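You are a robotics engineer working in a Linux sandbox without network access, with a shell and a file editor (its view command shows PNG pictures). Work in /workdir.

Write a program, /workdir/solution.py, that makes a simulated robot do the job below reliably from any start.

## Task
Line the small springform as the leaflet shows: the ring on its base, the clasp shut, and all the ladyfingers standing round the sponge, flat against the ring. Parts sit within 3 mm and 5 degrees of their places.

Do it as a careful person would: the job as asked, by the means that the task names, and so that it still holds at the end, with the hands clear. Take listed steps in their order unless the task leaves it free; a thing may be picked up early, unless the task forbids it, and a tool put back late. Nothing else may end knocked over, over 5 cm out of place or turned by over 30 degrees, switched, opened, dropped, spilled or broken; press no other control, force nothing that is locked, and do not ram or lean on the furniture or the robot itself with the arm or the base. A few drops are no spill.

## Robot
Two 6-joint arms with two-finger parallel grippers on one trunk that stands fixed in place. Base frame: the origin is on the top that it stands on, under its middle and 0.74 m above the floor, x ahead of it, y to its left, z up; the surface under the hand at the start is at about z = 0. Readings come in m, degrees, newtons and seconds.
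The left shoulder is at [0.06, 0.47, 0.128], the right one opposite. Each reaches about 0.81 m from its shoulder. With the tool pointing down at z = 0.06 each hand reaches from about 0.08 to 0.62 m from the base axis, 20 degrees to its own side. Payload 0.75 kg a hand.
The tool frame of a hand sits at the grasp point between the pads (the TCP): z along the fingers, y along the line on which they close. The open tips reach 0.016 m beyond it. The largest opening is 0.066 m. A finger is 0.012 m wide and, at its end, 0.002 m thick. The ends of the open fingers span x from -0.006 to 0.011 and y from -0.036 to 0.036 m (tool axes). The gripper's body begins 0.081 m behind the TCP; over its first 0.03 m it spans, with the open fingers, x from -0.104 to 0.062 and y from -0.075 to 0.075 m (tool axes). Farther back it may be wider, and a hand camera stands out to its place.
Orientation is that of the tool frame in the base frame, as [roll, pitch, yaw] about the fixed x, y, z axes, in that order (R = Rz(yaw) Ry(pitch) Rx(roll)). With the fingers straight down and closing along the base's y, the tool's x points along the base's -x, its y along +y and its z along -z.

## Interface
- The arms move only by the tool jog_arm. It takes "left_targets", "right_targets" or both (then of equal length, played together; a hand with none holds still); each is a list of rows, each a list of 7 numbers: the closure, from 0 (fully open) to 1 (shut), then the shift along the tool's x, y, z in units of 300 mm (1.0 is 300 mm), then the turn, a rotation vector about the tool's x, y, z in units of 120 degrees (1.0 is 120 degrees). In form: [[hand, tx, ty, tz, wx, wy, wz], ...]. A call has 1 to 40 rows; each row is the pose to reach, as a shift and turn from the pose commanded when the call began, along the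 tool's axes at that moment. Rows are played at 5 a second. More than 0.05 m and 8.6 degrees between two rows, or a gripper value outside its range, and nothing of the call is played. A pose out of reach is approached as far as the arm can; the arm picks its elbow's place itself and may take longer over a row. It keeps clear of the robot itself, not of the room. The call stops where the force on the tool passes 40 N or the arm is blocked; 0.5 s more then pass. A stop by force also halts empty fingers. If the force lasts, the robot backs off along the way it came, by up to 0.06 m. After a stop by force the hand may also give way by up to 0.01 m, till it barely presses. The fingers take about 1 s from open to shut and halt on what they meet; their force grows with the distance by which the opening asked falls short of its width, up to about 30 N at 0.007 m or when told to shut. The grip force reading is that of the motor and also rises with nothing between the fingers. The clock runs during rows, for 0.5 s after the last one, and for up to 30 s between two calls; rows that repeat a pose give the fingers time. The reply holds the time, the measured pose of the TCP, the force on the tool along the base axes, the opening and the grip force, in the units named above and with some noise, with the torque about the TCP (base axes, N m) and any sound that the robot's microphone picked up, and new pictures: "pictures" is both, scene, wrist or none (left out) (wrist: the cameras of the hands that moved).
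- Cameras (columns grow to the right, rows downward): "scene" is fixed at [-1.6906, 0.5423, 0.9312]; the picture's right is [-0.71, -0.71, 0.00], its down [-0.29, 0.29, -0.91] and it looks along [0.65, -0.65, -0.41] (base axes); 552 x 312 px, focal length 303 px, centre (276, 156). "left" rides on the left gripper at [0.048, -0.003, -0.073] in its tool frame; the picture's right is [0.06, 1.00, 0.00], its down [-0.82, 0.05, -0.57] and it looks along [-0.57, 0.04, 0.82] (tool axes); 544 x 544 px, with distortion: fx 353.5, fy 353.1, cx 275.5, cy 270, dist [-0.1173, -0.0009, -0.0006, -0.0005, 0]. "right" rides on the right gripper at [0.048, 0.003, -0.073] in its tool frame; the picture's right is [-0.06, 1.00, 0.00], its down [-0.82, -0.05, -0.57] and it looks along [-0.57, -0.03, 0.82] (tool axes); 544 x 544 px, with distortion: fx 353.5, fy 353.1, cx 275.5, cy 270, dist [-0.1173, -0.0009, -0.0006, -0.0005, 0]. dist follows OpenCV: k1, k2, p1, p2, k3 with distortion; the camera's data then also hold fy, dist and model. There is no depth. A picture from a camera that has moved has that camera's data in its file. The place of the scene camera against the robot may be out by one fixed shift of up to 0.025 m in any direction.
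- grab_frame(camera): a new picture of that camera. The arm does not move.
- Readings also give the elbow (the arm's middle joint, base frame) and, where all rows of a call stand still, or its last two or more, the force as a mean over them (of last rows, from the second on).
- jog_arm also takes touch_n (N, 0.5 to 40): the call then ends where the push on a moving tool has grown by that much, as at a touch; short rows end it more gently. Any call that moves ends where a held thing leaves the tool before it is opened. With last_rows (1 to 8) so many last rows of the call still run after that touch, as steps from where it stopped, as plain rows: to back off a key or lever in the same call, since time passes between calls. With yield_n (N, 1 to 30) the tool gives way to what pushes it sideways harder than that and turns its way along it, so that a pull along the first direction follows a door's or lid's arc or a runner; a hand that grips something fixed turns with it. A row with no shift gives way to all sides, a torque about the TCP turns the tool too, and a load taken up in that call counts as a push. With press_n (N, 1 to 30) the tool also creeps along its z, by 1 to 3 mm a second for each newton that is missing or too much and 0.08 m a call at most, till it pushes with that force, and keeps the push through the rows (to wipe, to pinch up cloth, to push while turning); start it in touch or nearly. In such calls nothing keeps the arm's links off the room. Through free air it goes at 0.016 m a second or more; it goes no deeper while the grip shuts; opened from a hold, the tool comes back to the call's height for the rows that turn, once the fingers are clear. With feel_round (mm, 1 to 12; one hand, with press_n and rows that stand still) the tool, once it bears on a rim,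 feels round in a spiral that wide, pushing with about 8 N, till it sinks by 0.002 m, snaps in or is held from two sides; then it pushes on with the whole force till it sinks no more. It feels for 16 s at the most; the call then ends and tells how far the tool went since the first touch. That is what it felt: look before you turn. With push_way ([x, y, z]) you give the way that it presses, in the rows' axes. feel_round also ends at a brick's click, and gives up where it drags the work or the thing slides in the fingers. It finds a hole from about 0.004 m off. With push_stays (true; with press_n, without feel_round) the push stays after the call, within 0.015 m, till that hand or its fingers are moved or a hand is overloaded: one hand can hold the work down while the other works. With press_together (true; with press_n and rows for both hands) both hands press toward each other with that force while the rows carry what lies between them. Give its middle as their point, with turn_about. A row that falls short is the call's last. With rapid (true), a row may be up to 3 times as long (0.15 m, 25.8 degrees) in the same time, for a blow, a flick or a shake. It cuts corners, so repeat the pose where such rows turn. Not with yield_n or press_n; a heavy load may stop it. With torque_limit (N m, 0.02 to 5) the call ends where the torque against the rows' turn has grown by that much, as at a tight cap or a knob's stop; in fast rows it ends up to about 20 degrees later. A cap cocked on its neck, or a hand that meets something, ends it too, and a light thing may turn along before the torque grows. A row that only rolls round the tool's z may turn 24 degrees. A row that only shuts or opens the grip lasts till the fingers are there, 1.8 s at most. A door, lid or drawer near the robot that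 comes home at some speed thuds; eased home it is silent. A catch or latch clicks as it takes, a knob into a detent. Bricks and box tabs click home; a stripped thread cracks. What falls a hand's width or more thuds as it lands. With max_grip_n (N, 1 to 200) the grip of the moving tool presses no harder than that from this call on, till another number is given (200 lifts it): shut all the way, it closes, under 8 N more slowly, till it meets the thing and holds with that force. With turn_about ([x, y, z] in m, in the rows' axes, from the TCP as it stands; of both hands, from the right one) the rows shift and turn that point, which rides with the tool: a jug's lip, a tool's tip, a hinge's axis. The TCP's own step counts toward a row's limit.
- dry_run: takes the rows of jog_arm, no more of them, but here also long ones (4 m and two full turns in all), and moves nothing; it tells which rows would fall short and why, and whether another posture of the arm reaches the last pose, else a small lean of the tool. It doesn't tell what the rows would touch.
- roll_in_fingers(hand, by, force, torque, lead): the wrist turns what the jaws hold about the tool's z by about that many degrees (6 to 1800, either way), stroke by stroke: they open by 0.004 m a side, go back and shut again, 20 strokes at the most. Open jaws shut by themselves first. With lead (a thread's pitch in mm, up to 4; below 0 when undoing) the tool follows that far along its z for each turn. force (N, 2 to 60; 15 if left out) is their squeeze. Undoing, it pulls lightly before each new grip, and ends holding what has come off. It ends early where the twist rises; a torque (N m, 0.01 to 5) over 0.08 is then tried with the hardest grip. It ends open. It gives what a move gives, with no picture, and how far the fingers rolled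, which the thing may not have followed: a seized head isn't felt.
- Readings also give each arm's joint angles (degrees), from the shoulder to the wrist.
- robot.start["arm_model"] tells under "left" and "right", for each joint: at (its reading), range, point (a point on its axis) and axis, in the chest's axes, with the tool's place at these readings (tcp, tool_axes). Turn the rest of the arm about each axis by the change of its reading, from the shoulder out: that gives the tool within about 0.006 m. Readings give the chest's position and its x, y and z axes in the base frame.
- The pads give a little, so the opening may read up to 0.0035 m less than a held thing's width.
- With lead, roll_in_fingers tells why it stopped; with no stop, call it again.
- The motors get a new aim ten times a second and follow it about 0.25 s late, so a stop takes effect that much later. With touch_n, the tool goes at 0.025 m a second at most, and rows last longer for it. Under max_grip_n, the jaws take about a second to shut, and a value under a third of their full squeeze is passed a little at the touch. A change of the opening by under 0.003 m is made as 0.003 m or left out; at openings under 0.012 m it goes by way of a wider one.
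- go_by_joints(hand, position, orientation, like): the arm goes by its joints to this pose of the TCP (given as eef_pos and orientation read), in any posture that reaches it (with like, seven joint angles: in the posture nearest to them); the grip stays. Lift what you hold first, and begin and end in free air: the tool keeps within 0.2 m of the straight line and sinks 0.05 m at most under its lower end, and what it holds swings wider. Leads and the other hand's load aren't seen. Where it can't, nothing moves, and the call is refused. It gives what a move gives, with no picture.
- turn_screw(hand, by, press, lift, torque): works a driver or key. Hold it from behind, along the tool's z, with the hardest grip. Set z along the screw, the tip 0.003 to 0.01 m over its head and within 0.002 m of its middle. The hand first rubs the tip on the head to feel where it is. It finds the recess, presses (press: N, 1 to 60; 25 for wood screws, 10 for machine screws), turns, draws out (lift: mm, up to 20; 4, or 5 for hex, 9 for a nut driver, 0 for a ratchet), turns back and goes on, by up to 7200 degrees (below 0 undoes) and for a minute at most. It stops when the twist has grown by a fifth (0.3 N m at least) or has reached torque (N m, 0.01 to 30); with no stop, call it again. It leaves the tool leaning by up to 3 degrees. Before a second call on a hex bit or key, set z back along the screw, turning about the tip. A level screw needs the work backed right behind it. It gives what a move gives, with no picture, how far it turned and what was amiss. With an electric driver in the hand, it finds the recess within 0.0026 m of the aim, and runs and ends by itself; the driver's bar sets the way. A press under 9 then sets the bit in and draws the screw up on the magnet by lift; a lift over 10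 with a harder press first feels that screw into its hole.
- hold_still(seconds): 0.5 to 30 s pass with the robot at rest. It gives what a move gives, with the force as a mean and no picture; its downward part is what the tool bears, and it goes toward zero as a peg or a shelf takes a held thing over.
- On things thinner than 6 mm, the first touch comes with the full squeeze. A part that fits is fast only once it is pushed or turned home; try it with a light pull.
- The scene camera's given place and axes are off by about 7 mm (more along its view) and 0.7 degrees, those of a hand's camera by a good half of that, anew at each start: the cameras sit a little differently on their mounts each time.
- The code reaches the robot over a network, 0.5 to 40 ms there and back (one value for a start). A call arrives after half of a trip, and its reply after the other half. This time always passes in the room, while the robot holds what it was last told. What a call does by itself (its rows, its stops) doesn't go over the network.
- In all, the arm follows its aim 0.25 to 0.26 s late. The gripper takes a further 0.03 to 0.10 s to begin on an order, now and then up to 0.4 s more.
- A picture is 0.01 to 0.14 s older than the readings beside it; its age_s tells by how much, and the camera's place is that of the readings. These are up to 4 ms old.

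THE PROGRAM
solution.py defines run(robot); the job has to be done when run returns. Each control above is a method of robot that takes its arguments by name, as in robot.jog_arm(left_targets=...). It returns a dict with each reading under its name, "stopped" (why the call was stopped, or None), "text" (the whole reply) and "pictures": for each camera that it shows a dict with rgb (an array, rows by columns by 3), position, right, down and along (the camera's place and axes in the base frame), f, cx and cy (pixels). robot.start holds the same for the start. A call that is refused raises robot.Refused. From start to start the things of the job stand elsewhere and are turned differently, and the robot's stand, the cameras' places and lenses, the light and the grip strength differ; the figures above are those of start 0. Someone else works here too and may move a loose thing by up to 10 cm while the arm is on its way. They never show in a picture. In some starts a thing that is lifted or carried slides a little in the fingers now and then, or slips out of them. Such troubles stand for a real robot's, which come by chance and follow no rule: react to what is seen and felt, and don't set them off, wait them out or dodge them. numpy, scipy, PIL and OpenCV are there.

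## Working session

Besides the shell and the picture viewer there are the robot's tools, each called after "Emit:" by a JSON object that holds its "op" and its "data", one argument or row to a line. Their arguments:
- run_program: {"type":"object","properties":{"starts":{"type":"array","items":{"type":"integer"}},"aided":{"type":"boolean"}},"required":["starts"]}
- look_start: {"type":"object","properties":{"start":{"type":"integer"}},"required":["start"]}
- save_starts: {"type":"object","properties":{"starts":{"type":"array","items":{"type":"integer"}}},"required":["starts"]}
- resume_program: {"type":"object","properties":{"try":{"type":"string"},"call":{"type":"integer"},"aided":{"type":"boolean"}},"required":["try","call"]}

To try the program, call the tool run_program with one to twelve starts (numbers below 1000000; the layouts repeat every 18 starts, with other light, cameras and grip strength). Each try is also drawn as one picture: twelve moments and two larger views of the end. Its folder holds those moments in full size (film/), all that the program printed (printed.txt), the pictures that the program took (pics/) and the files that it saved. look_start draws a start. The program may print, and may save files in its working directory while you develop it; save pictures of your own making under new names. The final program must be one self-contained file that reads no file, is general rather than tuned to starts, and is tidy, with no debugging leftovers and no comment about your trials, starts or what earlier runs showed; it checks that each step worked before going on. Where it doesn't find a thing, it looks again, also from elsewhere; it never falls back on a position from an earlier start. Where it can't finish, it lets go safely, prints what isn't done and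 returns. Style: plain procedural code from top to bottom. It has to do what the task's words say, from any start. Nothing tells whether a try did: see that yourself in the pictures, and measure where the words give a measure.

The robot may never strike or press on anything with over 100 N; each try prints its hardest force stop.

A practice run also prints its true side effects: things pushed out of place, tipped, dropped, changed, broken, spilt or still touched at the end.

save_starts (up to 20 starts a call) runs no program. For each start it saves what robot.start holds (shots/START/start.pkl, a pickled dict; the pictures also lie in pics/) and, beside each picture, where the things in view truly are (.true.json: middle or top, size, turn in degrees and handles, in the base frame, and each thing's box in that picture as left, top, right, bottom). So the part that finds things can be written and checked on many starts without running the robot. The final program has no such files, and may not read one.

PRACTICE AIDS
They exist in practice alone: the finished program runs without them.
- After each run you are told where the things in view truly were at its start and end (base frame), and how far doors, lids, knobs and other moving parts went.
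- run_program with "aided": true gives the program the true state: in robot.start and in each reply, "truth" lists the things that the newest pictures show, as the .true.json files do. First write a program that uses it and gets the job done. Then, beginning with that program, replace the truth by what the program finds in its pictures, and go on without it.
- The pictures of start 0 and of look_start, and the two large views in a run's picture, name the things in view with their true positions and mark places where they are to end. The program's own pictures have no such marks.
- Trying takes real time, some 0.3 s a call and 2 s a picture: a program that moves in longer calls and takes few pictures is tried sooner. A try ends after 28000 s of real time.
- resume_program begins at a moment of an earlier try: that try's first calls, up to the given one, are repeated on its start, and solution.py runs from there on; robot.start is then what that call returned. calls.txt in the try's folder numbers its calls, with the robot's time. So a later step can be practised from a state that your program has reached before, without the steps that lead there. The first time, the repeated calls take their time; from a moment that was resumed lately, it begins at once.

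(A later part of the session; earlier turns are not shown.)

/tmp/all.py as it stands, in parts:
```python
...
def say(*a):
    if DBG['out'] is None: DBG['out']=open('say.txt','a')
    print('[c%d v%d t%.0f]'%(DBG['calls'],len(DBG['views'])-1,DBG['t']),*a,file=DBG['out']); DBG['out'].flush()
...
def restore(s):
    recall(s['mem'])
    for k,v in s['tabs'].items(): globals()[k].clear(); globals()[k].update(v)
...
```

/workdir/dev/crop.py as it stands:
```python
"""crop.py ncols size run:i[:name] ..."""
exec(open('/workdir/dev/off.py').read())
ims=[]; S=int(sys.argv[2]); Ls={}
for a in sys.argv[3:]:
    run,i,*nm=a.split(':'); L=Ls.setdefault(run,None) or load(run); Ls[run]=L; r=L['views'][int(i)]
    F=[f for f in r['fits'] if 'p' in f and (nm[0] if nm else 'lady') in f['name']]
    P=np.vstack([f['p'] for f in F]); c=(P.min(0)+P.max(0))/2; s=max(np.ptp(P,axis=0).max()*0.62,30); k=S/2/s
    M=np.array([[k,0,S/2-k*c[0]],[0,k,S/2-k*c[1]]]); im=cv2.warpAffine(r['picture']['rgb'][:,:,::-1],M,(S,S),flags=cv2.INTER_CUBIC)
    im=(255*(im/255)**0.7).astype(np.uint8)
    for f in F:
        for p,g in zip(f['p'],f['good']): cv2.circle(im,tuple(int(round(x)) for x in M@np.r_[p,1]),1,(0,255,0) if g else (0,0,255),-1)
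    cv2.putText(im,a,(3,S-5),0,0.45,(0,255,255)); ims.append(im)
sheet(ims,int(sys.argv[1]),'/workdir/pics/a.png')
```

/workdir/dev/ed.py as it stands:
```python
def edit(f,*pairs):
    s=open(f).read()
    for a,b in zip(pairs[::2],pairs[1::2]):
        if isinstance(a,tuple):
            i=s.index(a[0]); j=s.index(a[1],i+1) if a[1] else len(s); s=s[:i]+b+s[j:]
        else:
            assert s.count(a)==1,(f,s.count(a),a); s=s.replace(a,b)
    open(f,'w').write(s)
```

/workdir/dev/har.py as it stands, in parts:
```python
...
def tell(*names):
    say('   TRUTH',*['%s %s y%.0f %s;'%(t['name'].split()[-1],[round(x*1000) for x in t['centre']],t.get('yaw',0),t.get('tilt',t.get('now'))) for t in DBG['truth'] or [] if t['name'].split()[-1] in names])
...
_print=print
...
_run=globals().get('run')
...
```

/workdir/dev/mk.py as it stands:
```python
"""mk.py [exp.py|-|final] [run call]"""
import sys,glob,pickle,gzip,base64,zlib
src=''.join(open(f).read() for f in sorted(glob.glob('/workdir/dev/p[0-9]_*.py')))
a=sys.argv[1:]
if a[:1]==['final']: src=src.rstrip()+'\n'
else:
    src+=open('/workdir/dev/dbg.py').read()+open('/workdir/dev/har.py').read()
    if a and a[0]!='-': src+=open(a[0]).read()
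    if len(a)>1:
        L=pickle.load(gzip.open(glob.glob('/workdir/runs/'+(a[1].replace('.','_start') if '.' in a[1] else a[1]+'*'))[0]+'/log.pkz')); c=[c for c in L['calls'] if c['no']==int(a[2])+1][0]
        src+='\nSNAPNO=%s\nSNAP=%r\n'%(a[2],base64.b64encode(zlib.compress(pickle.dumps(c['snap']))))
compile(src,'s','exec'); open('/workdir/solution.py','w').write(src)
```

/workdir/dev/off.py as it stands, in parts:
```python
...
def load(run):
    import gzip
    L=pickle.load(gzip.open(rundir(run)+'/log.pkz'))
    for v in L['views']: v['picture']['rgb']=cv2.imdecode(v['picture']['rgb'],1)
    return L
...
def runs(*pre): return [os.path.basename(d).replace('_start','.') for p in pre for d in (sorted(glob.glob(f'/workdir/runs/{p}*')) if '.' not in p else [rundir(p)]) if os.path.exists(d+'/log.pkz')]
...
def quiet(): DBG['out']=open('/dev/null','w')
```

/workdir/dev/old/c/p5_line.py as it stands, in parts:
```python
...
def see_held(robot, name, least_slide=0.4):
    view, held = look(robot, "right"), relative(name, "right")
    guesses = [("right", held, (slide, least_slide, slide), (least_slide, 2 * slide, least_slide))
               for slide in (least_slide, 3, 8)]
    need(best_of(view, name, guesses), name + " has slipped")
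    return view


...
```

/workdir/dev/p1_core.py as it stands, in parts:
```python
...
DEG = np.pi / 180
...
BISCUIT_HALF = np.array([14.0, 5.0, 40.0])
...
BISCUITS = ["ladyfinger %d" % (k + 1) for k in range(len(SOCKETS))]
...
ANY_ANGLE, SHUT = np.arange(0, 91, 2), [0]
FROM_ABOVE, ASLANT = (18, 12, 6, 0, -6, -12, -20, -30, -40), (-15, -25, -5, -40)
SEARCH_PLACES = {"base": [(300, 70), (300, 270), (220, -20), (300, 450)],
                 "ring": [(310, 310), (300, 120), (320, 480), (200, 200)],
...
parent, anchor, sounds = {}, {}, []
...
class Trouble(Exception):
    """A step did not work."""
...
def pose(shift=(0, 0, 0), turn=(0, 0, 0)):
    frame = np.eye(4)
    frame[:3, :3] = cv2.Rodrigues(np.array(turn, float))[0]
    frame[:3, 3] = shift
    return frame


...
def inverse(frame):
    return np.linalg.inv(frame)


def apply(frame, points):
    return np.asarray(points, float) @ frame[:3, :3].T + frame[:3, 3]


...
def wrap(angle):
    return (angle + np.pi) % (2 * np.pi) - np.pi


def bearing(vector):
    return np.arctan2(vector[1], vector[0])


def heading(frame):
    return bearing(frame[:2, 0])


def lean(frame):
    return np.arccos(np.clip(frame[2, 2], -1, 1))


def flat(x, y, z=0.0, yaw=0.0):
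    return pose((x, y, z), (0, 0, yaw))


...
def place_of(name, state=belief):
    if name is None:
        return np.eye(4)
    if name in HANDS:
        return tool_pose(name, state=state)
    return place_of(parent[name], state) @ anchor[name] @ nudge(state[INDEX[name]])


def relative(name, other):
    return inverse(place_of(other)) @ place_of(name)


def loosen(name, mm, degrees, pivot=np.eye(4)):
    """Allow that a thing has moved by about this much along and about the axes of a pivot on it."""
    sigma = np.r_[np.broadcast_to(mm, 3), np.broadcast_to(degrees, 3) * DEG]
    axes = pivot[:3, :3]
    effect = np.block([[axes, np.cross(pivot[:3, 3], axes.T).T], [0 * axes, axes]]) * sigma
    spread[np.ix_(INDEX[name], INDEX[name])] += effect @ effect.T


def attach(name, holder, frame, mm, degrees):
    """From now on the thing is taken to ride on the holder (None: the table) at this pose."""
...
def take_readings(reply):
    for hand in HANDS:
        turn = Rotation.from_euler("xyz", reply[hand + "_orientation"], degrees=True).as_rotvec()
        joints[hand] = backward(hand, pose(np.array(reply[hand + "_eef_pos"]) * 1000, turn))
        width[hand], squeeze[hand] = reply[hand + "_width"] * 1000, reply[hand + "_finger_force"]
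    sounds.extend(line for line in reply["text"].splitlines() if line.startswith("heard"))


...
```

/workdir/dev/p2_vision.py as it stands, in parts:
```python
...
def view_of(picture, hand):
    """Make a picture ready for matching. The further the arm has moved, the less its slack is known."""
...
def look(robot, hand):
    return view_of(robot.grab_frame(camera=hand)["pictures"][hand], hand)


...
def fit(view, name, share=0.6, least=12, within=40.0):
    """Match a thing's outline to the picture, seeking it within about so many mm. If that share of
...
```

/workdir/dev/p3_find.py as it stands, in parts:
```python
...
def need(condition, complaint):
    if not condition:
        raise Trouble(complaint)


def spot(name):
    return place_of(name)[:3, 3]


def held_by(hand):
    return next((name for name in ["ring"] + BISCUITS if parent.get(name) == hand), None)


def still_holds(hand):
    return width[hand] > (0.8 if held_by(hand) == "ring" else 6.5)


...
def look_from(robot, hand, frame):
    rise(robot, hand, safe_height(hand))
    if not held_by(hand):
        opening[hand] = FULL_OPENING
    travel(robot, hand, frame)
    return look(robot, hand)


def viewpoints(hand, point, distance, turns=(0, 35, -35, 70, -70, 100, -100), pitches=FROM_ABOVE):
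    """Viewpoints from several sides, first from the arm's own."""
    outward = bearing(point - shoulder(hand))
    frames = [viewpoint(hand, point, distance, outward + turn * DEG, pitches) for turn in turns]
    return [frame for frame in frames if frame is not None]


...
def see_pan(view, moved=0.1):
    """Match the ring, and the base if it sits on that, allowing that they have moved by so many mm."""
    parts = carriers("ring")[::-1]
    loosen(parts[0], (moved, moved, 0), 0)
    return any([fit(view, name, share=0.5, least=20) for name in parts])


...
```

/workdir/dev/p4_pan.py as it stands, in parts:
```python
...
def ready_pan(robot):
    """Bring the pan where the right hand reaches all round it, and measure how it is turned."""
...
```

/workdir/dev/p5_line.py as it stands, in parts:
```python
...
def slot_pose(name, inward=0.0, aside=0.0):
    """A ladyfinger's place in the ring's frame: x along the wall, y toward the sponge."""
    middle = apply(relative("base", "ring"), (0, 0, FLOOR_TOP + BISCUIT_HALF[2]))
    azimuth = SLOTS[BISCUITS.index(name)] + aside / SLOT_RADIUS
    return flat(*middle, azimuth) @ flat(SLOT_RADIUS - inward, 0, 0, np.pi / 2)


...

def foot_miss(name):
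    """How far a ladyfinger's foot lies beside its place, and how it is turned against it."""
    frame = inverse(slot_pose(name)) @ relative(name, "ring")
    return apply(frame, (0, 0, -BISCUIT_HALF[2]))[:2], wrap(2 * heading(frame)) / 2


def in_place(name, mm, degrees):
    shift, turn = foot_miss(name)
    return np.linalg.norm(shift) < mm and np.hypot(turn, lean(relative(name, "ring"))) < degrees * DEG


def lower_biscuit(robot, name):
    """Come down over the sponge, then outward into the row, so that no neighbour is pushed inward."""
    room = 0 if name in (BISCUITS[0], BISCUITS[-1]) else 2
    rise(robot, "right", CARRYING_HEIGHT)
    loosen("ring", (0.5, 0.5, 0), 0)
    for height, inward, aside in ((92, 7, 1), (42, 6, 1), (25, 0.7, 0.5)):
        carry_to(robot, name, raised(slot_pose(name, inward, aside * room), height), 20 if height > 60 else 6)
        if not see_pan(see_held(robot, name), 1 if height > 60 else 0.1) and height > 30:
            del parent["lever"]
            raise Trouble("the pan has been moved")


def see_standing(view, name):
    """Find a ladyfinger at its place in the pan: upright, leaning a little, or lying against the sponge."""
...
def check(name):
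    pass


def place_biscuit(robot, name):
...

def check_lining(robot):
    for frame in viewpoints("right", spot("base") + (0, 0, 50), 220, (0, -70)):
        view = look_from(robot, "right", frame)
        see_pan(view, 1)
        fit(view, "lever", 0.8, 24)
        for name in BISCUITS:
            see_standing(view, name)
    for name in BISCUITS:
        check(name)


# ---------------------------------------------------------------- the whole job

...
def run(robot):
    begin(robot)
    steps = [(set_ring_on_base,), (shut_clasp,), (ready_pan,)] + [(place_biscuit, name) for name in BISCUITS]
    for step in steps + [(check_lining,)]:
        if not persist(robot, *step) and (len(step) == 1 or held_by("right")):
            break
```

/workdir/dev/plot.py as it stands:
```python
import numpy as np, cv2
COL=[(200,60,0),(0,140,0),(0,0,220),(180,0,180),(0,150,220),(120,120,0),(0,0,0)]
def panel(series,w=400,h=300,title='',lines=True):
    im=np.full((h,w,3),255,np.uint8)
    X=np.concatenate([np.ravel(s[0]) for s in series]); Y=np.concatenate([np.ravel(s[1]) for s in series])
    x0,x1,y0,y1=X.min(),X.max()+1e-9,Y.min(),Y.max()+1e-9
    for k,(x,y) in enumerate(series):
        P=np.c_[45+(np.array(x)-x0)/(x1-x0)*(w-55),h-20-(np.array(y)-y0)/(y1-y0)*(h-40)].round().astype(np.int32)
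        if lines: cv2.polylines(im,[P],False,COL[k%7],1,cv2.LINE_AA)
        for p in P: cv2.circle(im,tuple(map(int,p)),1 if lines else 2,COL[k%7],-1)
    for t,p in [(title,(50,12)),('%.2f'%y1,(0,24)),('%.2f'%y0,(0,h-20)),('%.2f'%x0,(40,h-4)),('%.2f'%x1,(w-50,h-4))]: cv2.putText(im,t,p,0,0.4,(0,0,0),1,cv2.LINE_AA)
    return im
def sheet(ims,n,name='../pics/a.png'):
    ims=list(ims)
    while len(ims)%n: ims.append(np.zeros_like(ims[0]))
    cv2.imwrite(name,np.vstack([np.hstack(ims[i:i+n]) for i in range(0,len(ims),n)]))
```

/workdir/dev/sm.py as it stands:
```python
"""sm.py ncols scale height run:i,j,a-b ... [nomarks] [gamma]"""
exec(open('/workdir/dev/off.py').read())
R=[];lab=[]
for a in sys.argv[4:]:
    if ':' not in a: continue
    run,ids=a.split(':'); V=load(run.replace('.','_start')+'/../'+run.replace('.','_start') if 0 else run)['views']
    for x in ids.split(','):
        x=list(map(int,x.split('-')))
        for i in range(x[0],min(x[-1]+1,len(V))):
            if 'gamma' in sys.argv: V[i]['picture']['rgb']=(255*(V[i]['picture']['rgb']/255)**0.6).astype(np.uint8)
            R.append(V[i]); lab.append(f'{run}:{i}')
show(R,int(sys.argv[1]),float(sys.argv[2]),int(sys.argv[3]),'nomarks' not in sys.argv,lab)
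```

```bash
cd /workdir; grep -n '!!' runs/02[3-8]*/say.txt | grep -v click | cut -c1-220 | head -20; grep -n -B6 -A12 '!!' runs/024_start15/say.txt | grep -v click | tail -32 | cut -c1-200
```

```text
runs/024_start15/say.txt:415:[c232 v85 t309] !! stopped in row 5 (right hand): the held thing left the tool; the commanded pose is now the measured one ['stopped in row 5 (right hand): the held thing left the tool; the c
runs/024_start8/say.txt:250:[c149 v50 t217] !! None ['heard: crash']
runs/024_start8/say.txt:252:[c150 v50 t218] !! stopped in row 1 (right hand): the held thing left the tool; the commanded pose is now the measured one ['stopped in row 1 (right hand): the held thing left the tool; the co
runs/025_start15/say.txt:13:[c14 v4 t21] !! stopped in row 1 (right hand): the held thing left the tool; the commanded pose is now the measured one ['heard: crash', 'stopped in row 1 (right hand): the held thing left the
runs/025_start2/say.txt:43:[c320 v14 t336] !! stopped in row 1 (right hand): the held thing left the tool; the commanded pose is now the measured one ['heard: crash', 'stopped in row 1 (right hand): the held thing left t
runs/025_start8/say.txt:13:[c10 v4 t17] !! stopped in row 1 (right hand): the held thing left the tool; the commanded pose is now the measured one ['heard: crash', 'stopped in row 1 (right hand): the held thing left the 
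runs/025_start8/say.txt:56:[c388 v18 t411] !! stopped in row 1 (right hand): the held thing left the tool; the commanded pose is now the measured one ['heard: crash', 'stopped in row 1 (right hand): the held thing left t
runs/025_start8/say.txt:63:[c414 v20 t438] !! None ['heard: crash']
runs/026_start13/say.txt:11:[c26 v4 t32] !! None ['heard: crash']
runs/026_start13/say.txt:24:[c171 v8 t181] !! None ['heard: crash']
runs/026_start13/say.txt:31:[c204 v10 t216] !! None ['heard: crash']
runs/026_start13/say.txt:44:[c276 v14 t291] !! None ['heard: crash']
runs/026_start13/say.txt:51:[c314 v16 t329] !! None ['heard: crash']
runs/026_start13/say.txt:64:[c370 v20 t385] !! None ['heard: crash']
runs/026_start13/say.txt:71:[c388 v22 t404] !! None ['heard: crash']
runs/026_start13/say.txt:90:[c611 v28 t632] !! None ['heard: crash']
runs/026_start13/say.txt:103:[c714 v32 t738] !! None ['heard: crash']
runs/026_start13/say.txt:110:[c740 v34 t764] !! None ['heard: crash']
runs/026_start13/say.txt:117:[c774 v36 t799] !! None ['heard: crash']
runs/026_start13/say.txt:130:[c834 v40 t859] !! None ['heard: crash']
101-[c63 v23 t76] grip left (0,) {'rows': 6} w 20.5 f 33.2 F [0.9, -0.1, 4.3]
102-[c64 v23 t77] grip left (34,) {} w 33.5 f 0.1 F [0.7, 0.1, 2.6]
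103-[c65 v23 t80] move left [278.2  88.1 135. ] yaw -154 err [-0.9  1.7 -1.8] [ 0.4  0.3 -0.2] F [-0.2, 0.2, -4.9] w 33.5
104-[c66 v23 t83] move left [245.1 126.6 160.3] yaw -61 err [ 2.4 -0.1  3.9] [-0.4 -0.7 -0.2] F [5.5, -7.0, 1.7] w 65.5
105-[c67 v24 t83]   fit base OK n159 q0.99 chi1 d0.9 (312.1 25.9 -0.0 yaw -72.0 lean 0.0) 
106-[c67 v24 t83]   fit ring OK n158 q0.99 chi6 d0.8 (0.1 0.3 2.8 yaw -57.8 lean 0.1) base
107-[c67 v24 t83]   fit ring OK n157 q0.99 chi1 d0.3 (0.2 0.3 2.8 yaw -59.8 lean 0.2) base
108-[c67 v24 t83]   fit lever FAIL n32 q0.59 chi0 d0.0 (12.0 -67.6 28.0 yaw -176.0 lean 0.0) ring
109-[c68 v24 t86] move left [195.5  18.3 160.2] yaw 9 err [-2.9  0.1 -3.9] [0.3 0.1 0.2] F [-0.9, 11.3, -3.3] w 65.5
110-[c69 v25 t86]   fit base OK n159 q0.94 chi1 d0.4 (312.0 24.6 -0.0 yaw -72.1 lean 0.0) 
111-[c69 v25 t86]   fit ring OK n143 q0.98 chi12 d0.5 (-0.3 0.4 2.9 yaw -57.5 lean 0.2) base
112-[c69 v25 t86]   fit ring OK n144 q0.99 chi3 d0.6 (-0.6 0.6 2.8 yaw -57.0 lean 0.2) base
--
409-[c227 v84 t303] move right [ 282.1 -267.9  109.9] yaw -2 err [ 0.2 -0.2  0.3] [-0.  -0.1 -1.1] F [0.4, -0.1, 3.2] w 25.9
410-[c228 v85 t303]   fit rack OK n198 q0.93 chi0 d0.2 (307.6 -214.4 -0.1 yaw -91.7 lean 0.1) 
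411-[c228 v85 t303]   fit ladyfinger 5 OK n69 q1.00 chi0 d0.1 (54.1 -28.1 52.1 yaw 90.3 lean 0.3) rack
412-[c229 v85 t305] move right [ 282.1 -267.8   88. ] yaw -1 err [-0.1  0.3  1.5] [-0.4 -0.1 -0.2] F [1.1, 0.8, 3.8] w 20.7
413-[c230 v85 t306] grip right (11.3,) {'rows': 1} w 11.7 f 0.0 F [2.4, 1.4, 3.4]
414-[c231 v85 t307] grip right (8.200000000000001, 8) {'rows': 1} w 9.4 f 6.5 F [0.7, -0.5, 4.7]
415:[c232 v85 t309] !! stopped in row 5 (right hand): the held thing left the tool; the commanded pose is now the measured one ['stopped in row 5 (right hand): the held thing left the tool; the comman
416-[c232 v85 t309] move right [ 281.4 -267.8  178. ] yaw -1 err [ -2.7  -1.  -40.9] [-0.2  0.4  0.3] F [2.4, 1.4, 1.2] w 7.4
417-[c232 v85 t309] PRINT Trying again: the right arm was stopped: stopped in row 5 (right hand): the held thing left the tool; the commanded pose is now the measured one
418-[c233 v86 t309] MISHAP right {'left': 17.6, 'right': 7.4} {'left': 0.1, 'right': 0.0} {'left': 18, 'right': 8.200000000000001}
419-[c234 v86 t311] move right [ 184.3 -350.6  149. ] yaw 43 err [-0.4  0.7  3.8] [ 0.4 -0.6  0.2] F [2.4, 3.6, 2.5] w 65.5
420-[c235 v87 t311]    TRUTH base [191, -61, 15] y-153 0; ring [190, -62, 29] y-132 0; ladyfinger [342, -316, 52] y176 0; ladyfinger [345, -280, 52] y176 0; ladyfinger [347, -244, 52] y176 0; ladyfing
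421-[c236 v87 t314] move right [ 323.3 -385.8  149. ] yaw 113 err [ 0.2 -4.3 -4.4] [-0.   0.3 -0.4] F [-6.2, 0.4, -2.2] w 65.5
422-[c237 v88 t314]    TRUTH base [191, -61, 15] y-153 0; ring [190, -62, 29] y-132 0; ladyfinger [342, -316, 52] y176 0; ladyfinger [345, -280, 52] y176 0; ladyfinger [347, -244, 52] y176 0; ladyfing
423-[c238 v88 t319] move right [ 169.8 -207.9  149. ] yaw -27 err [-3.3  0.4 -1.9] [-0.5  0.9  0.1] F [0.0, -6.3, -1.0] w 65.5
424-[c239 v89 t319]    TRUTH base [191, -61, 15] y-153 0; ring [190, -62, 29] y-132 0; ladyfinger [342, -316, 52] y176 0; ladyfinger [345, -280, 52] y176 0; ladyfinger [347, -244, 52] y176 0; ladyfing
425-[c239 v89 t319] Traceback (most recent call last):
426-  File "solution.py", line 1229, in persist
427-    step(robot, *details)
```

```bash
cd /workdir/dev; mkdir -p old/d; cp p?_*.py old/d/; cat > e5.py <<'E'
exec(open('/workdir/dev/off.py').read())
quiet()
def errs(r):
    T=r['truth']; D={t['name']:t for t in T}
    O=inverse(flat(*spot('base')[:2],0,heading(place_of('ring'))))
    R=inverse(flat(*np.array(D['small pan base']['centre'][:2])*1000,0,D['small pan ring']['yaw']*DEG)); B=[(apply(R,np.array(t['centre'])*1000),t) for t in T if t['name']=='ladyfinger']
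    E=[]
    for n in BISCUITS:
        F=O@place_of(n); p,t=min(B,key=lambda b:np.linalg.norm(b[0]-F[:3,3]))
        E.append([np.hypot(*F[:2,3])-np.hypot(*p[:2]),wrap(bearing(F[:3,3])-bearing(p))*55,lean(F)/DEG-t['tilt'],wrap(2*(heading(F)-(t['yaw']-D['small pan ring']['yaw'])*DEG))/2/DEG])
    E=np.array(E); E[:,1]-=E[:,1].mean(); return E
A={m:[] for m in range(3)}
for run in runs(*sys.argv[1:]):
    L=load(run); V=L['views'][-2:]
    for m in A:
        miss=0
        for i,r in enumerate(V):
            if i==0: restore(r['snap'])
            else:
                for k in ('width',): globals()[k].update(r['snap']['tabs'][k])
            view=view_of(r['picture'],'right'); see_pan(view,1); fit(view,'lever',.8,24)
            for n in BISCUITS:
                if m==0: ok=see_standing(view,n)
                if m==1: ok=(i and fit(view,n,0.7)) or see_standing(view,n)
                if m==2:
                    if i==0: loosen(n,(1,0.7,0),(1,0.2,2),pose((0,0,-40)))
                    ok=fit(view,n,0.8) or see_standing(view,n)
                miss+=not ok
        E=errs(V[-1]); A[m].append(E); _print(run,m,miss,E.std(0),abs(E).max(0))
for m in A: E=np.vstack(A[m]); _print(m,E.mean(0),E.std(0),abs(E).max(0))
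E
python3 e5.py 028
```

```text
Traceback (most recent call last):
  File "/workdir/dev/e5.py", line 29, in <module>
    E=errs(V[-1]); A[m].append(E); _print(run,m,miss,E.std(0),abs(E).max(0))
                                   ^^^^^^
NameError: name '_print' is not defined. Did you mean: 'print'?
```

```bash
cd /workdir/dev; sed -i 's/_print/print/g' e5.py; python3 e5.py 028
```

```text
028.11 0 0 [0.7  0.71 0.11 0.61] [1.95 1.24 0.38 1.13]
028.11 1 0 [0.71 0.64 0.13 0.45] [1.57 1.14 0.48 1.  ]
028.11 2 0 [0.8  0.67 0.13 0.42] [1.54 1.16 0.53 0.91]
028.14 0 0 [0.34 0.31 0.18 0.57] [1.51 0.79 0.52 1.73]
028.14 1 0 [0.32 0.36 0.15 0.57] [1.51 0.68 0.52 1.94]
028.14 2 0 [0.32 0.33 0.1  0.64] [1.47 0.6  0.33 2.26]
028.15 0 0 [0.42 0.47 0.1  0.63] [2.3  0.79 0.48 1.37]
028.15 1 0 [0.37 0.55 0.08 0.54] [1.96 0.97 0.36 0.97]
028.15 2 0 [0.39 0.52 0.1  0.52] [1.93 0.95 0.33 0.88]
028.16 0 0 [0.25 0.42 0.14 0.75] [1.17 0.66 0.49 1.77]
028.16 1 0 [0.23 0.31 0.16 0.77] [0.97 0.56 0.59 1.44]
028.16 2 0 [0.43 0.37 0.2  0.83] [0.98 0.58 0.68 1.62]
028.17 0 0 [0.63 0.66 0.15 0.74] [1.92 0.96 0.57 2.2 ]
028.17 1 0 [0.45 0.45 0.12 0.52] [1.62 0.63 0.41 1.69]
028.17 2 0 [0.49 0.41 0.4  0.53] [1.53 0.62 1.62 1.02]
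028.18 0 0 [0.3  0.23 0.16 0.83] [1.65 0.45 0.75 1.86]
028.18 1 0 [0.47 0.39 0.09 0.69] [1.78 0.87 0.43 1.96]
028.18 2 0 [0.53 0.4  0.16 0.67] [1.7  0.89 0.63 1.79]
028.19 0 0 [0.5  0.25 0.81 0.73] [1.6  0.59 2.53 1.69]
028.19 1 0 [0.45 0.23 0.66 0.65] [1.8  0.5  1.86 1.49]
028.19 2 0 [0.42 0.25 0.28 0.69] [1.9  0.48 0.96 1.93]
028.8 0 0 [0.27 0.25 0.15 0.65] [1.51 0.56 0.53 1.76]
028.8 1 0 [0.23 0.3  0.14 0.55] [1.26 0.72 0.48 1.73]
028.8 2 0 [0.34 0.3  0.28 0.68] [1.32 0.71 1.15 1.77]
0 [ 0.88 -0.    0.23 -0.18] [0.49 0.45 0.32 0.85] [2.3  1.24 2.53 2.2 ]
1 [ 0.84  0.    0.25 -0.18] [0.45 0.42 0.27 0.78] [1.96 1.14 1.86 1.96]
2 [ 0.76 -0.    0.31 -0.  ] [0.52 0.43 0.25 0.79] [1.93 1.16 1.62 2.26]
```

```bash
cd /workdir/dev; for s in 15 19; do tail -46 ../runs/028_start$s/say.txt | grep -v "fit ladyf" | cut -c1-170; done; python3 sm.py 2 1.2 400 028.15:132-140
```

```text
[c351 v129 t423]   fit ring unseen 0
[c351 v129 t423]   fit lever unseen 3
[c352 v129 t426] move right [185.  -67.4 185.2] yaw 4 err [ 0.2  0.9 -0.4] [-0.1 -0.1  0.2] F [5.1, 11.6, 2.0] w 65.3
[c353 v130 t426]   fit base OK n150 q0.76 chi6 d3.2 (173.5 -70.7 0.0 yaw -93.6 lean 0.0) 
[c353 v130 t426]   fit ring unseen 0
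[c353 v130 t426]   fit lever unseen 14
[c353 v130 t426]    CHECK ladyfinger 1 r 56.1 az 45.3 z 49.1 out 0.4 tang 0.1 yaw 0.4 TRUE r 55.1 az 44.8 z 49 tilt 0 yaw 0.2 dtool 0.3 1.0
[c353 v130 t426]    CHECK ladyfinger 2 r 55.6 az 75.6 z 49.0 out 0.2 tang 0.1 yaw 0.3 TRUE r 54.6 az 75.1 z 49 tilt 0 yaw 0.9 dtool 0.8 0.8
[c353 v130 t426]    CHECK ladyfinger 3 r 55.8 az 105.6 z 48.9 out -0.2 tang 0.2 yaw -0.7 TRUE r 53.5 az 106.2 z 49 tilt 0 yaw -0.2 dtool 1.5 1.8
[c353 v130 t426]    CHECK ladyfinger 4 r 56.2 az 134.5 z 49.0 out -0.1 tang -0.1 yaw 0.5 TRUE r 55.1 az 134.8 z 49 tilt 0 yaw 0.2 dtool 1.0 0.5
[c353 v130 t426]    CHECK ladyfinger 5 r 56.0 az 165.0 z 49.0 out 0.0 tang -0.1 yaw -0.2 TRUE r 55.0 az 166.0 z 49 tilt 0 yaw -1.0 dtool 1.3 0.5
[c353 v130 t426]    CHECK ladyfinger 6 r 55.4 az -164.7 z 49.1 out 0.2 tang -0.1 yaw -1.1 TRUE r 54.9 az -164.1 z 49 tilt 0 yaw -0.9 dtool 0.7 -0.0
[c353 v130 t426]    CHECK ladyfinger 7 r 55.0 az -134.1 z 49.1 out -0.1 tang -0.1 yaw -1.3 TRUE r 54.0 az -133.1 z 49 tilt 0 yaw -0.9 dtool 0.9 -0.9
[c353 v130 t426]    CHECK ladyfinger 8 r 55.8 az -104.1 z 49.2 out -0.2 tang -0.1 yaw -1.9 TRUE r 55.0 az -104.0 z 49 tilt 0 yaw -1.0 dtool -0.3 -0.8
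[c353 v130 t426]    CHECK ladyfinger 9 r 55.7 az -74.2 z 49.2 out -0.2 tang 0.0 yaw -1.5 TRUE r 54.9 az -74.1 z 49 tilt 0 yaw -0.9 dtool -0.6 -0.5
[c353 v130 t426]    CHECK ladyfinger 10 r 56.3 az -44.5 z 49.2 out -0.3 tang 0.1 yaw -0.8 TRUE r 55.1 az -44.1 z 49 tilt 0 yaw -0.9 dtool -1.1 -0.4
[c353 v130 t426]    CHECK ladyfinger 11 r 55.3 az -15.6 z 49.2 out 0.0 tang 0.2 yaw 0.1 TRUE r 54.1 az -15.9 z 49 tilt 0 yaw -0.1 dtool -1.0 0.7
[c353 v130 t426]    CHECK ladyfinger 12 r 56.3 az 15.3 z 49.1 out -0.4 tang 0.1 yaw 0.1 TRUE r 55.5 az 15.0 z 49 tilt 0 yaw -0.0 dtool -0.3 0.8
[c369 v136 t451]    CHECK ladyfinger 12 r 54.5 az 14.8 z 49.2 out 0.7 tang 0.1 yaw 1.0 TRUE r 53.9 az 15.5 z 49 tilt 0 yaw 0.5 dtool -0.7 0.6
[c370 v136 t455] move right [205.1 -65.4 185.3] yaw 70 err [ 2.   1.3 -3. ] [-0.4  0.  -0.3] F [-4.0, -11.1, -3.4] w 66.0
[c371 v137 t455]   fit base OK n126 q0.80 chi5 d4.4 (202.9 -77.3 0.2 yaw -92.9 lean 0.0) 
[c371 v137 t455]   fit ring unseen 2
[c371 v137 t455]   fit lever unseen 5
[c372 v137 t459] move right [214.9 -75.  185.3] yaw -0 err [-0.1 -0.2 -0.8] [0.2 0.1 0. ] F [5.3, 10.3, 2.1] w 66.0
[c373 v138 t459]   fit base OK n142 q0.77 chi2 d2.6 (202.0 -78.3 0.1 yaw -92.9 lean 0.0) 
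[c373 v138 t459]   fit ring unseen 0
[c373 v138 t459]   fit lever unseen 9
[c373 v138 t459]    CHECK ladyfinger 1 r 56.3 az 46.1 z 49.2 out -0.1 tang 0.1 yaw -0.5 TRUE r 55.7 az 46.7 z 49 tilt 0 yaw -1.7 dtool -0.7 0.5
[c373 v138 t459]    CHECK ladyfinger 2 r 55.7 az 75.1 z 49.1 out 0.1 tang 0.1 yaw 0.5 TRUE r 55.0 az 75.1 z 49 tilt 0 yaw 0.9 dtool 0.2 0.7
[c373 v138 t459]    CHECK ladyfinger 3 r 57.5 az 103.0 z 49.1 out 0.2 tang -0.0 yaw 0.4 TRUE r 55.9 az 103.2 z 49 tilt 0 yaw -0.2 dtool 1.0 1.2
[c373 v138 t459]    CHECK ladyfinger 4 r 56.6 az 134.0 z 49.0 out -0.6 tang 0.2 yaw -1.9 TRUE r 55.1 az 134.5 z 49 tilt 0 yaw -1.5 dtool 1.3 0.7
[c373 v138 t459]    CHECK ladyfinger 5 r 51.2 az 163.9 z 49.0 out -1.5 tang -0.0 yaw 0.4 TRUE r 51.5 az 164.1 z 49 tilt 4 yaw -0.1 dtool -0.3 0.3
[c373 v138 t459]    CHECK ladyfinger 6 r 55.0 az -164.7 z 49.1 out -0.0 tang -0.1 yaw -2.0 TRUE r 53.9 az -164.5 z 49 tilt 0 yaw -0.5 dtool 0.8 -0.7
[c373 v138 t459]    CHECK ladyfinger 7 r 54.7 az -134.8 z 49.1 out -0.1 tang -0.1 yaw -0.2 TRUE r 53.9 az -134.7 z 49 tilt 0 yaw -1.3 dtool 0.2 -0.8
[c373 v138 t459]    CHECK ladyfinger 8 r 56.0 az -105.1 z 49.2 out -0.4 tang -0.1 yaw 1.3 TRUE r 55.0 az -104.9 z 49 tilt 0 yaw 0.9 dtool -0.2 -1.0
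[c373 v138 t459]    CHECK ladyfinger 9 r 56.1 az -75.0 z 49.2 out -0.6 tang 0.0 yaw -1.8 TRUE r 55.3 az -74.6 z 49 tilt 0 yaw -1.4 dtool -0.4 -0.8
[c373 v138 t459]    CHECK ladyfinger 10 r 55.4 az -45.7 z 49.3 out -0.6 tang 0.1 yaw 0.3 TRUE r 54.1 az -45.7 z 49 tilt 0 yaw 0.7 dtool -1.3 -0.2
[c373 v138 t459]    CHECK ladyfinger 11 r 55.9 az -15.4 z 49.3 out -0.3 tang 0.1 yaw -0.9 TRUE r 54.7 az -15.9 z 49 tilt 0 yaw -0.1 dtool -1.0 0.8
[c373 v138 t459]    CHECK ladyfinger 12 r 54.6 az 15.5 z 49.3 out 0.1 tang 0.2 yaw 0.3 TRUE r 53.9 az 15.5 z 49 tilt 0 yaw 0.5 dtool -0.5 0.5Traceback (most recent call last):
  File "/workdir/dev/sm.py", line 12, in <module>
    show(R,int(sys.argv[1]),float(sys.argv[2]),int(sys.argv[3]),'nomarks' not in sys.argv,lab)
    ~~~~^^^^^^^^^^^^^^^^^^^^^^^^^^^^^^^^^^^^^^^^^^^^^^^^^^^^^^^^^^^^^^^^^^^^^^^^^^^^^^^^^^^^^^
  File "<string>", line 11, in show
  File "/workdir/dev/plot.py", line 16, in sheet
    cv2.imwrite(name,np.vstack([np.hstack(ims[i:i+n]) for i in range(0,len(ims),n)]))
                     ~~~~~~~~~^^^^^^^^^^^^^^^^^^^^^^^^^^^^^^^^^^^^^^^^^^^^^^^^^^^^^^
    return _nx.concatenate(arrs, 0, dtype=dtype, casting=casting)
           ~~~~~~~~~~~~~~~^^^^^^^^^^^^^^^^^^^^^^^^^^^^^^^^^^^^^^^
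ValueError: need at least one array to concatenate
```

```bash
cd /workdir/dev; python3 crop.py 2 560 028.15:129:a 028.15:130:a
```

```text
(no output)
```

View /workdir/pics/a.png

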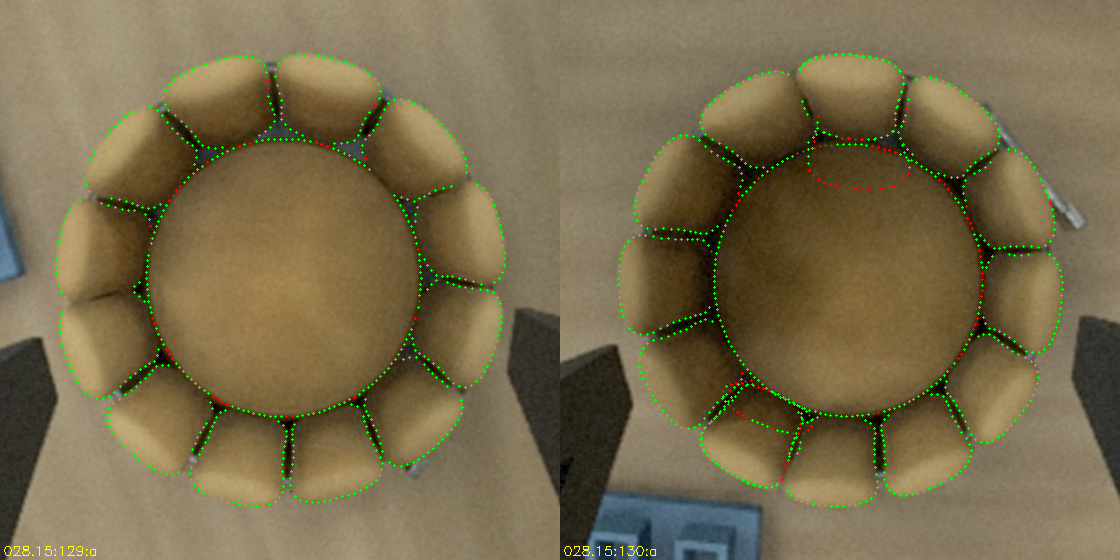

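```bash
cd /workdir/dev; cat > /tmp/e.py <<'E'
from ed import edit
edit('p1_core.py',
'FROM_ABOVE, ASLANT = (18, 12, 6, 0, -6, -12, -20, -30, -40), (-15, -25, -5, -40)\n',
'FROM_ABOVE, OFF_CENTRE, ASLANT = (18, 12, 6, 0, -6, -12, -20, -30, -40), (0, -10, 10, -20), (-15, -25, -5, -40)\n')
edit('p5_line.py',
('def foot_miss','def lower_biscuit'),'''def miss(name, depth=BISCUIT_HALF[2]):
    """How far a ladyfinger lies beside its place, this far below its middle, and how it is turned."""
    frame = inverse(slot_pose(name)) @ relative(name, "ring")
    return apply(frame, (0, 0, -depth))[:2], wrap(2 * heading(frame)) / 2


def in_place(name, mm, degrees):
    """A held ladyfinger is judged by its foot, a standing one by its middle."""
    shift, turn = miss(name) if parent[name] == "right" else miss(name, 0)
    return np.linalg.norm(shift) < mm and np.hypot(turn, lean(relative(name, "ring"))) < degrees * DEG


def in_pan():
    return [name for name in BISCUITS if parent.get(name) == "ring"]


''',
'''    room = 0 if name in (BISCUITS[0], BISCUITS[-1]) else 2
''','''    room = sum(2 * side for side in (1, -1) if BISCUITS[(BISCUITS.index(name) - side) % len(BISCUITS)] in in_pan())
''',
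'''    shift, turn = foot_miss(name)
    upright = slot_pose''','''    shift, turn = miss(name)
    upright = slot_pose''',
'''    shift, turn = foot_miss(name)
    upright = place_of("ring") @ slot_pose(name) @ flat(np.clip(shift[0], -3, 3), 0)''',
'''    upright = place_of("ring") @ slot_pose(name) @ flat(np.clip(miss(name)[0][0], -3, 3), 0)''',
('def check_lining','# ---------------------------------------------------------------- the whole'),'''def survey_lining(robot):
    """Look into the pan from three sides, and name the ladyfingers in it that are not at their places."""
    unseen = set(in_pan())
    for name in unseen:
        loosen(name, (1, 0.7, 0), (1, 0.2, 2), pose((0, 0, -BISCUIT_HALF[2])))
    for frame in viewpoints("right", spot("base") + (0, 0, 50), 230, (80, -20, -120), OFF_CENTRE):
        view = look_from(robot, "right", frame)
        expect_pan(view, 1)
        fit(view, "lever", share=0.8, least=24)
        unseen -= {name for name in in_pan() if fit(view, name, share=0.8) or see_standing(view, name)}
    for name in in_pan():
        check(name)
    return [name for name in in_pan() if name in unseen or not in_place(name, 2.4, 4.5)]


def tidy_lining(robot):
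    if "lever" not in parent:
        ready_pan(robot)
    astray = survey_lining(robot)
    for name in astray:
        place_biscuit(robot, name)
    need(not astray, "ladyfingers had shifted and were set again")


''',
'''        if not see_pan(see_held(robot, name), 1 if height > 60 else 0.1) and height > 30:
            del parent["lever"]
            raise Trouble("the pan has been moved")
''','''        view = see_held(robot, name)
        if height > 30:
            expect_pan(view, 1 if height > 60 else 0.1)
        else:
            see_pan(view)
''',
'def lower_biscuit','''def expect_pan(view, moved):
    """Match the pan; if it is not there, it has to be found and measured anew."""
    if not see_pan(view, moved):
        del parent["lever"]
        raise Trouble("the pan has been moved")


def lower_biscuit''',
'[(check_lining,)]','[(tidy_lining,)]')
E
python3 /tmp/e.py 2>&1 || PYTHONPATH=. python3 /tmp/e.py
cat > x10.py <<'E'

def mishap(robot):
    hand='left' if held_by('left') else 'right'
    if not held_by(hand): return
    take_readings(robot.hold_still(seconds=1))
    if still_holds(hand): return
    look(robot,hand); say('MISHAP',hand,width,squeeze,opening)
    p=spot(hand)*(1,1,0); attach(held_by(hand),None,flat(0,0,-200),1,1)
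    for f in viewpoints(hand,p,280,(0,70,-70),OFF_CENTRE): look_from(robot,hand,f); tell('ring','base','ladyfinger')
    raise RuntimeError('dropped')
def experiment(robot):
    _run(robot)
    for frame in viewpoints("right", spot("base") + (0, 0, 50), 230, (-120, -20, 80), ASLANT):
        see_pan(look_from(robot, "right", frame),1)
E
python3 mk.py x10.py
```

```text
Traceback (most recent call last):
  File "/tmp/e.py", line 1, in <module>
    from ed import edit
ModuleNotFoundError: No module named 'ed'
```

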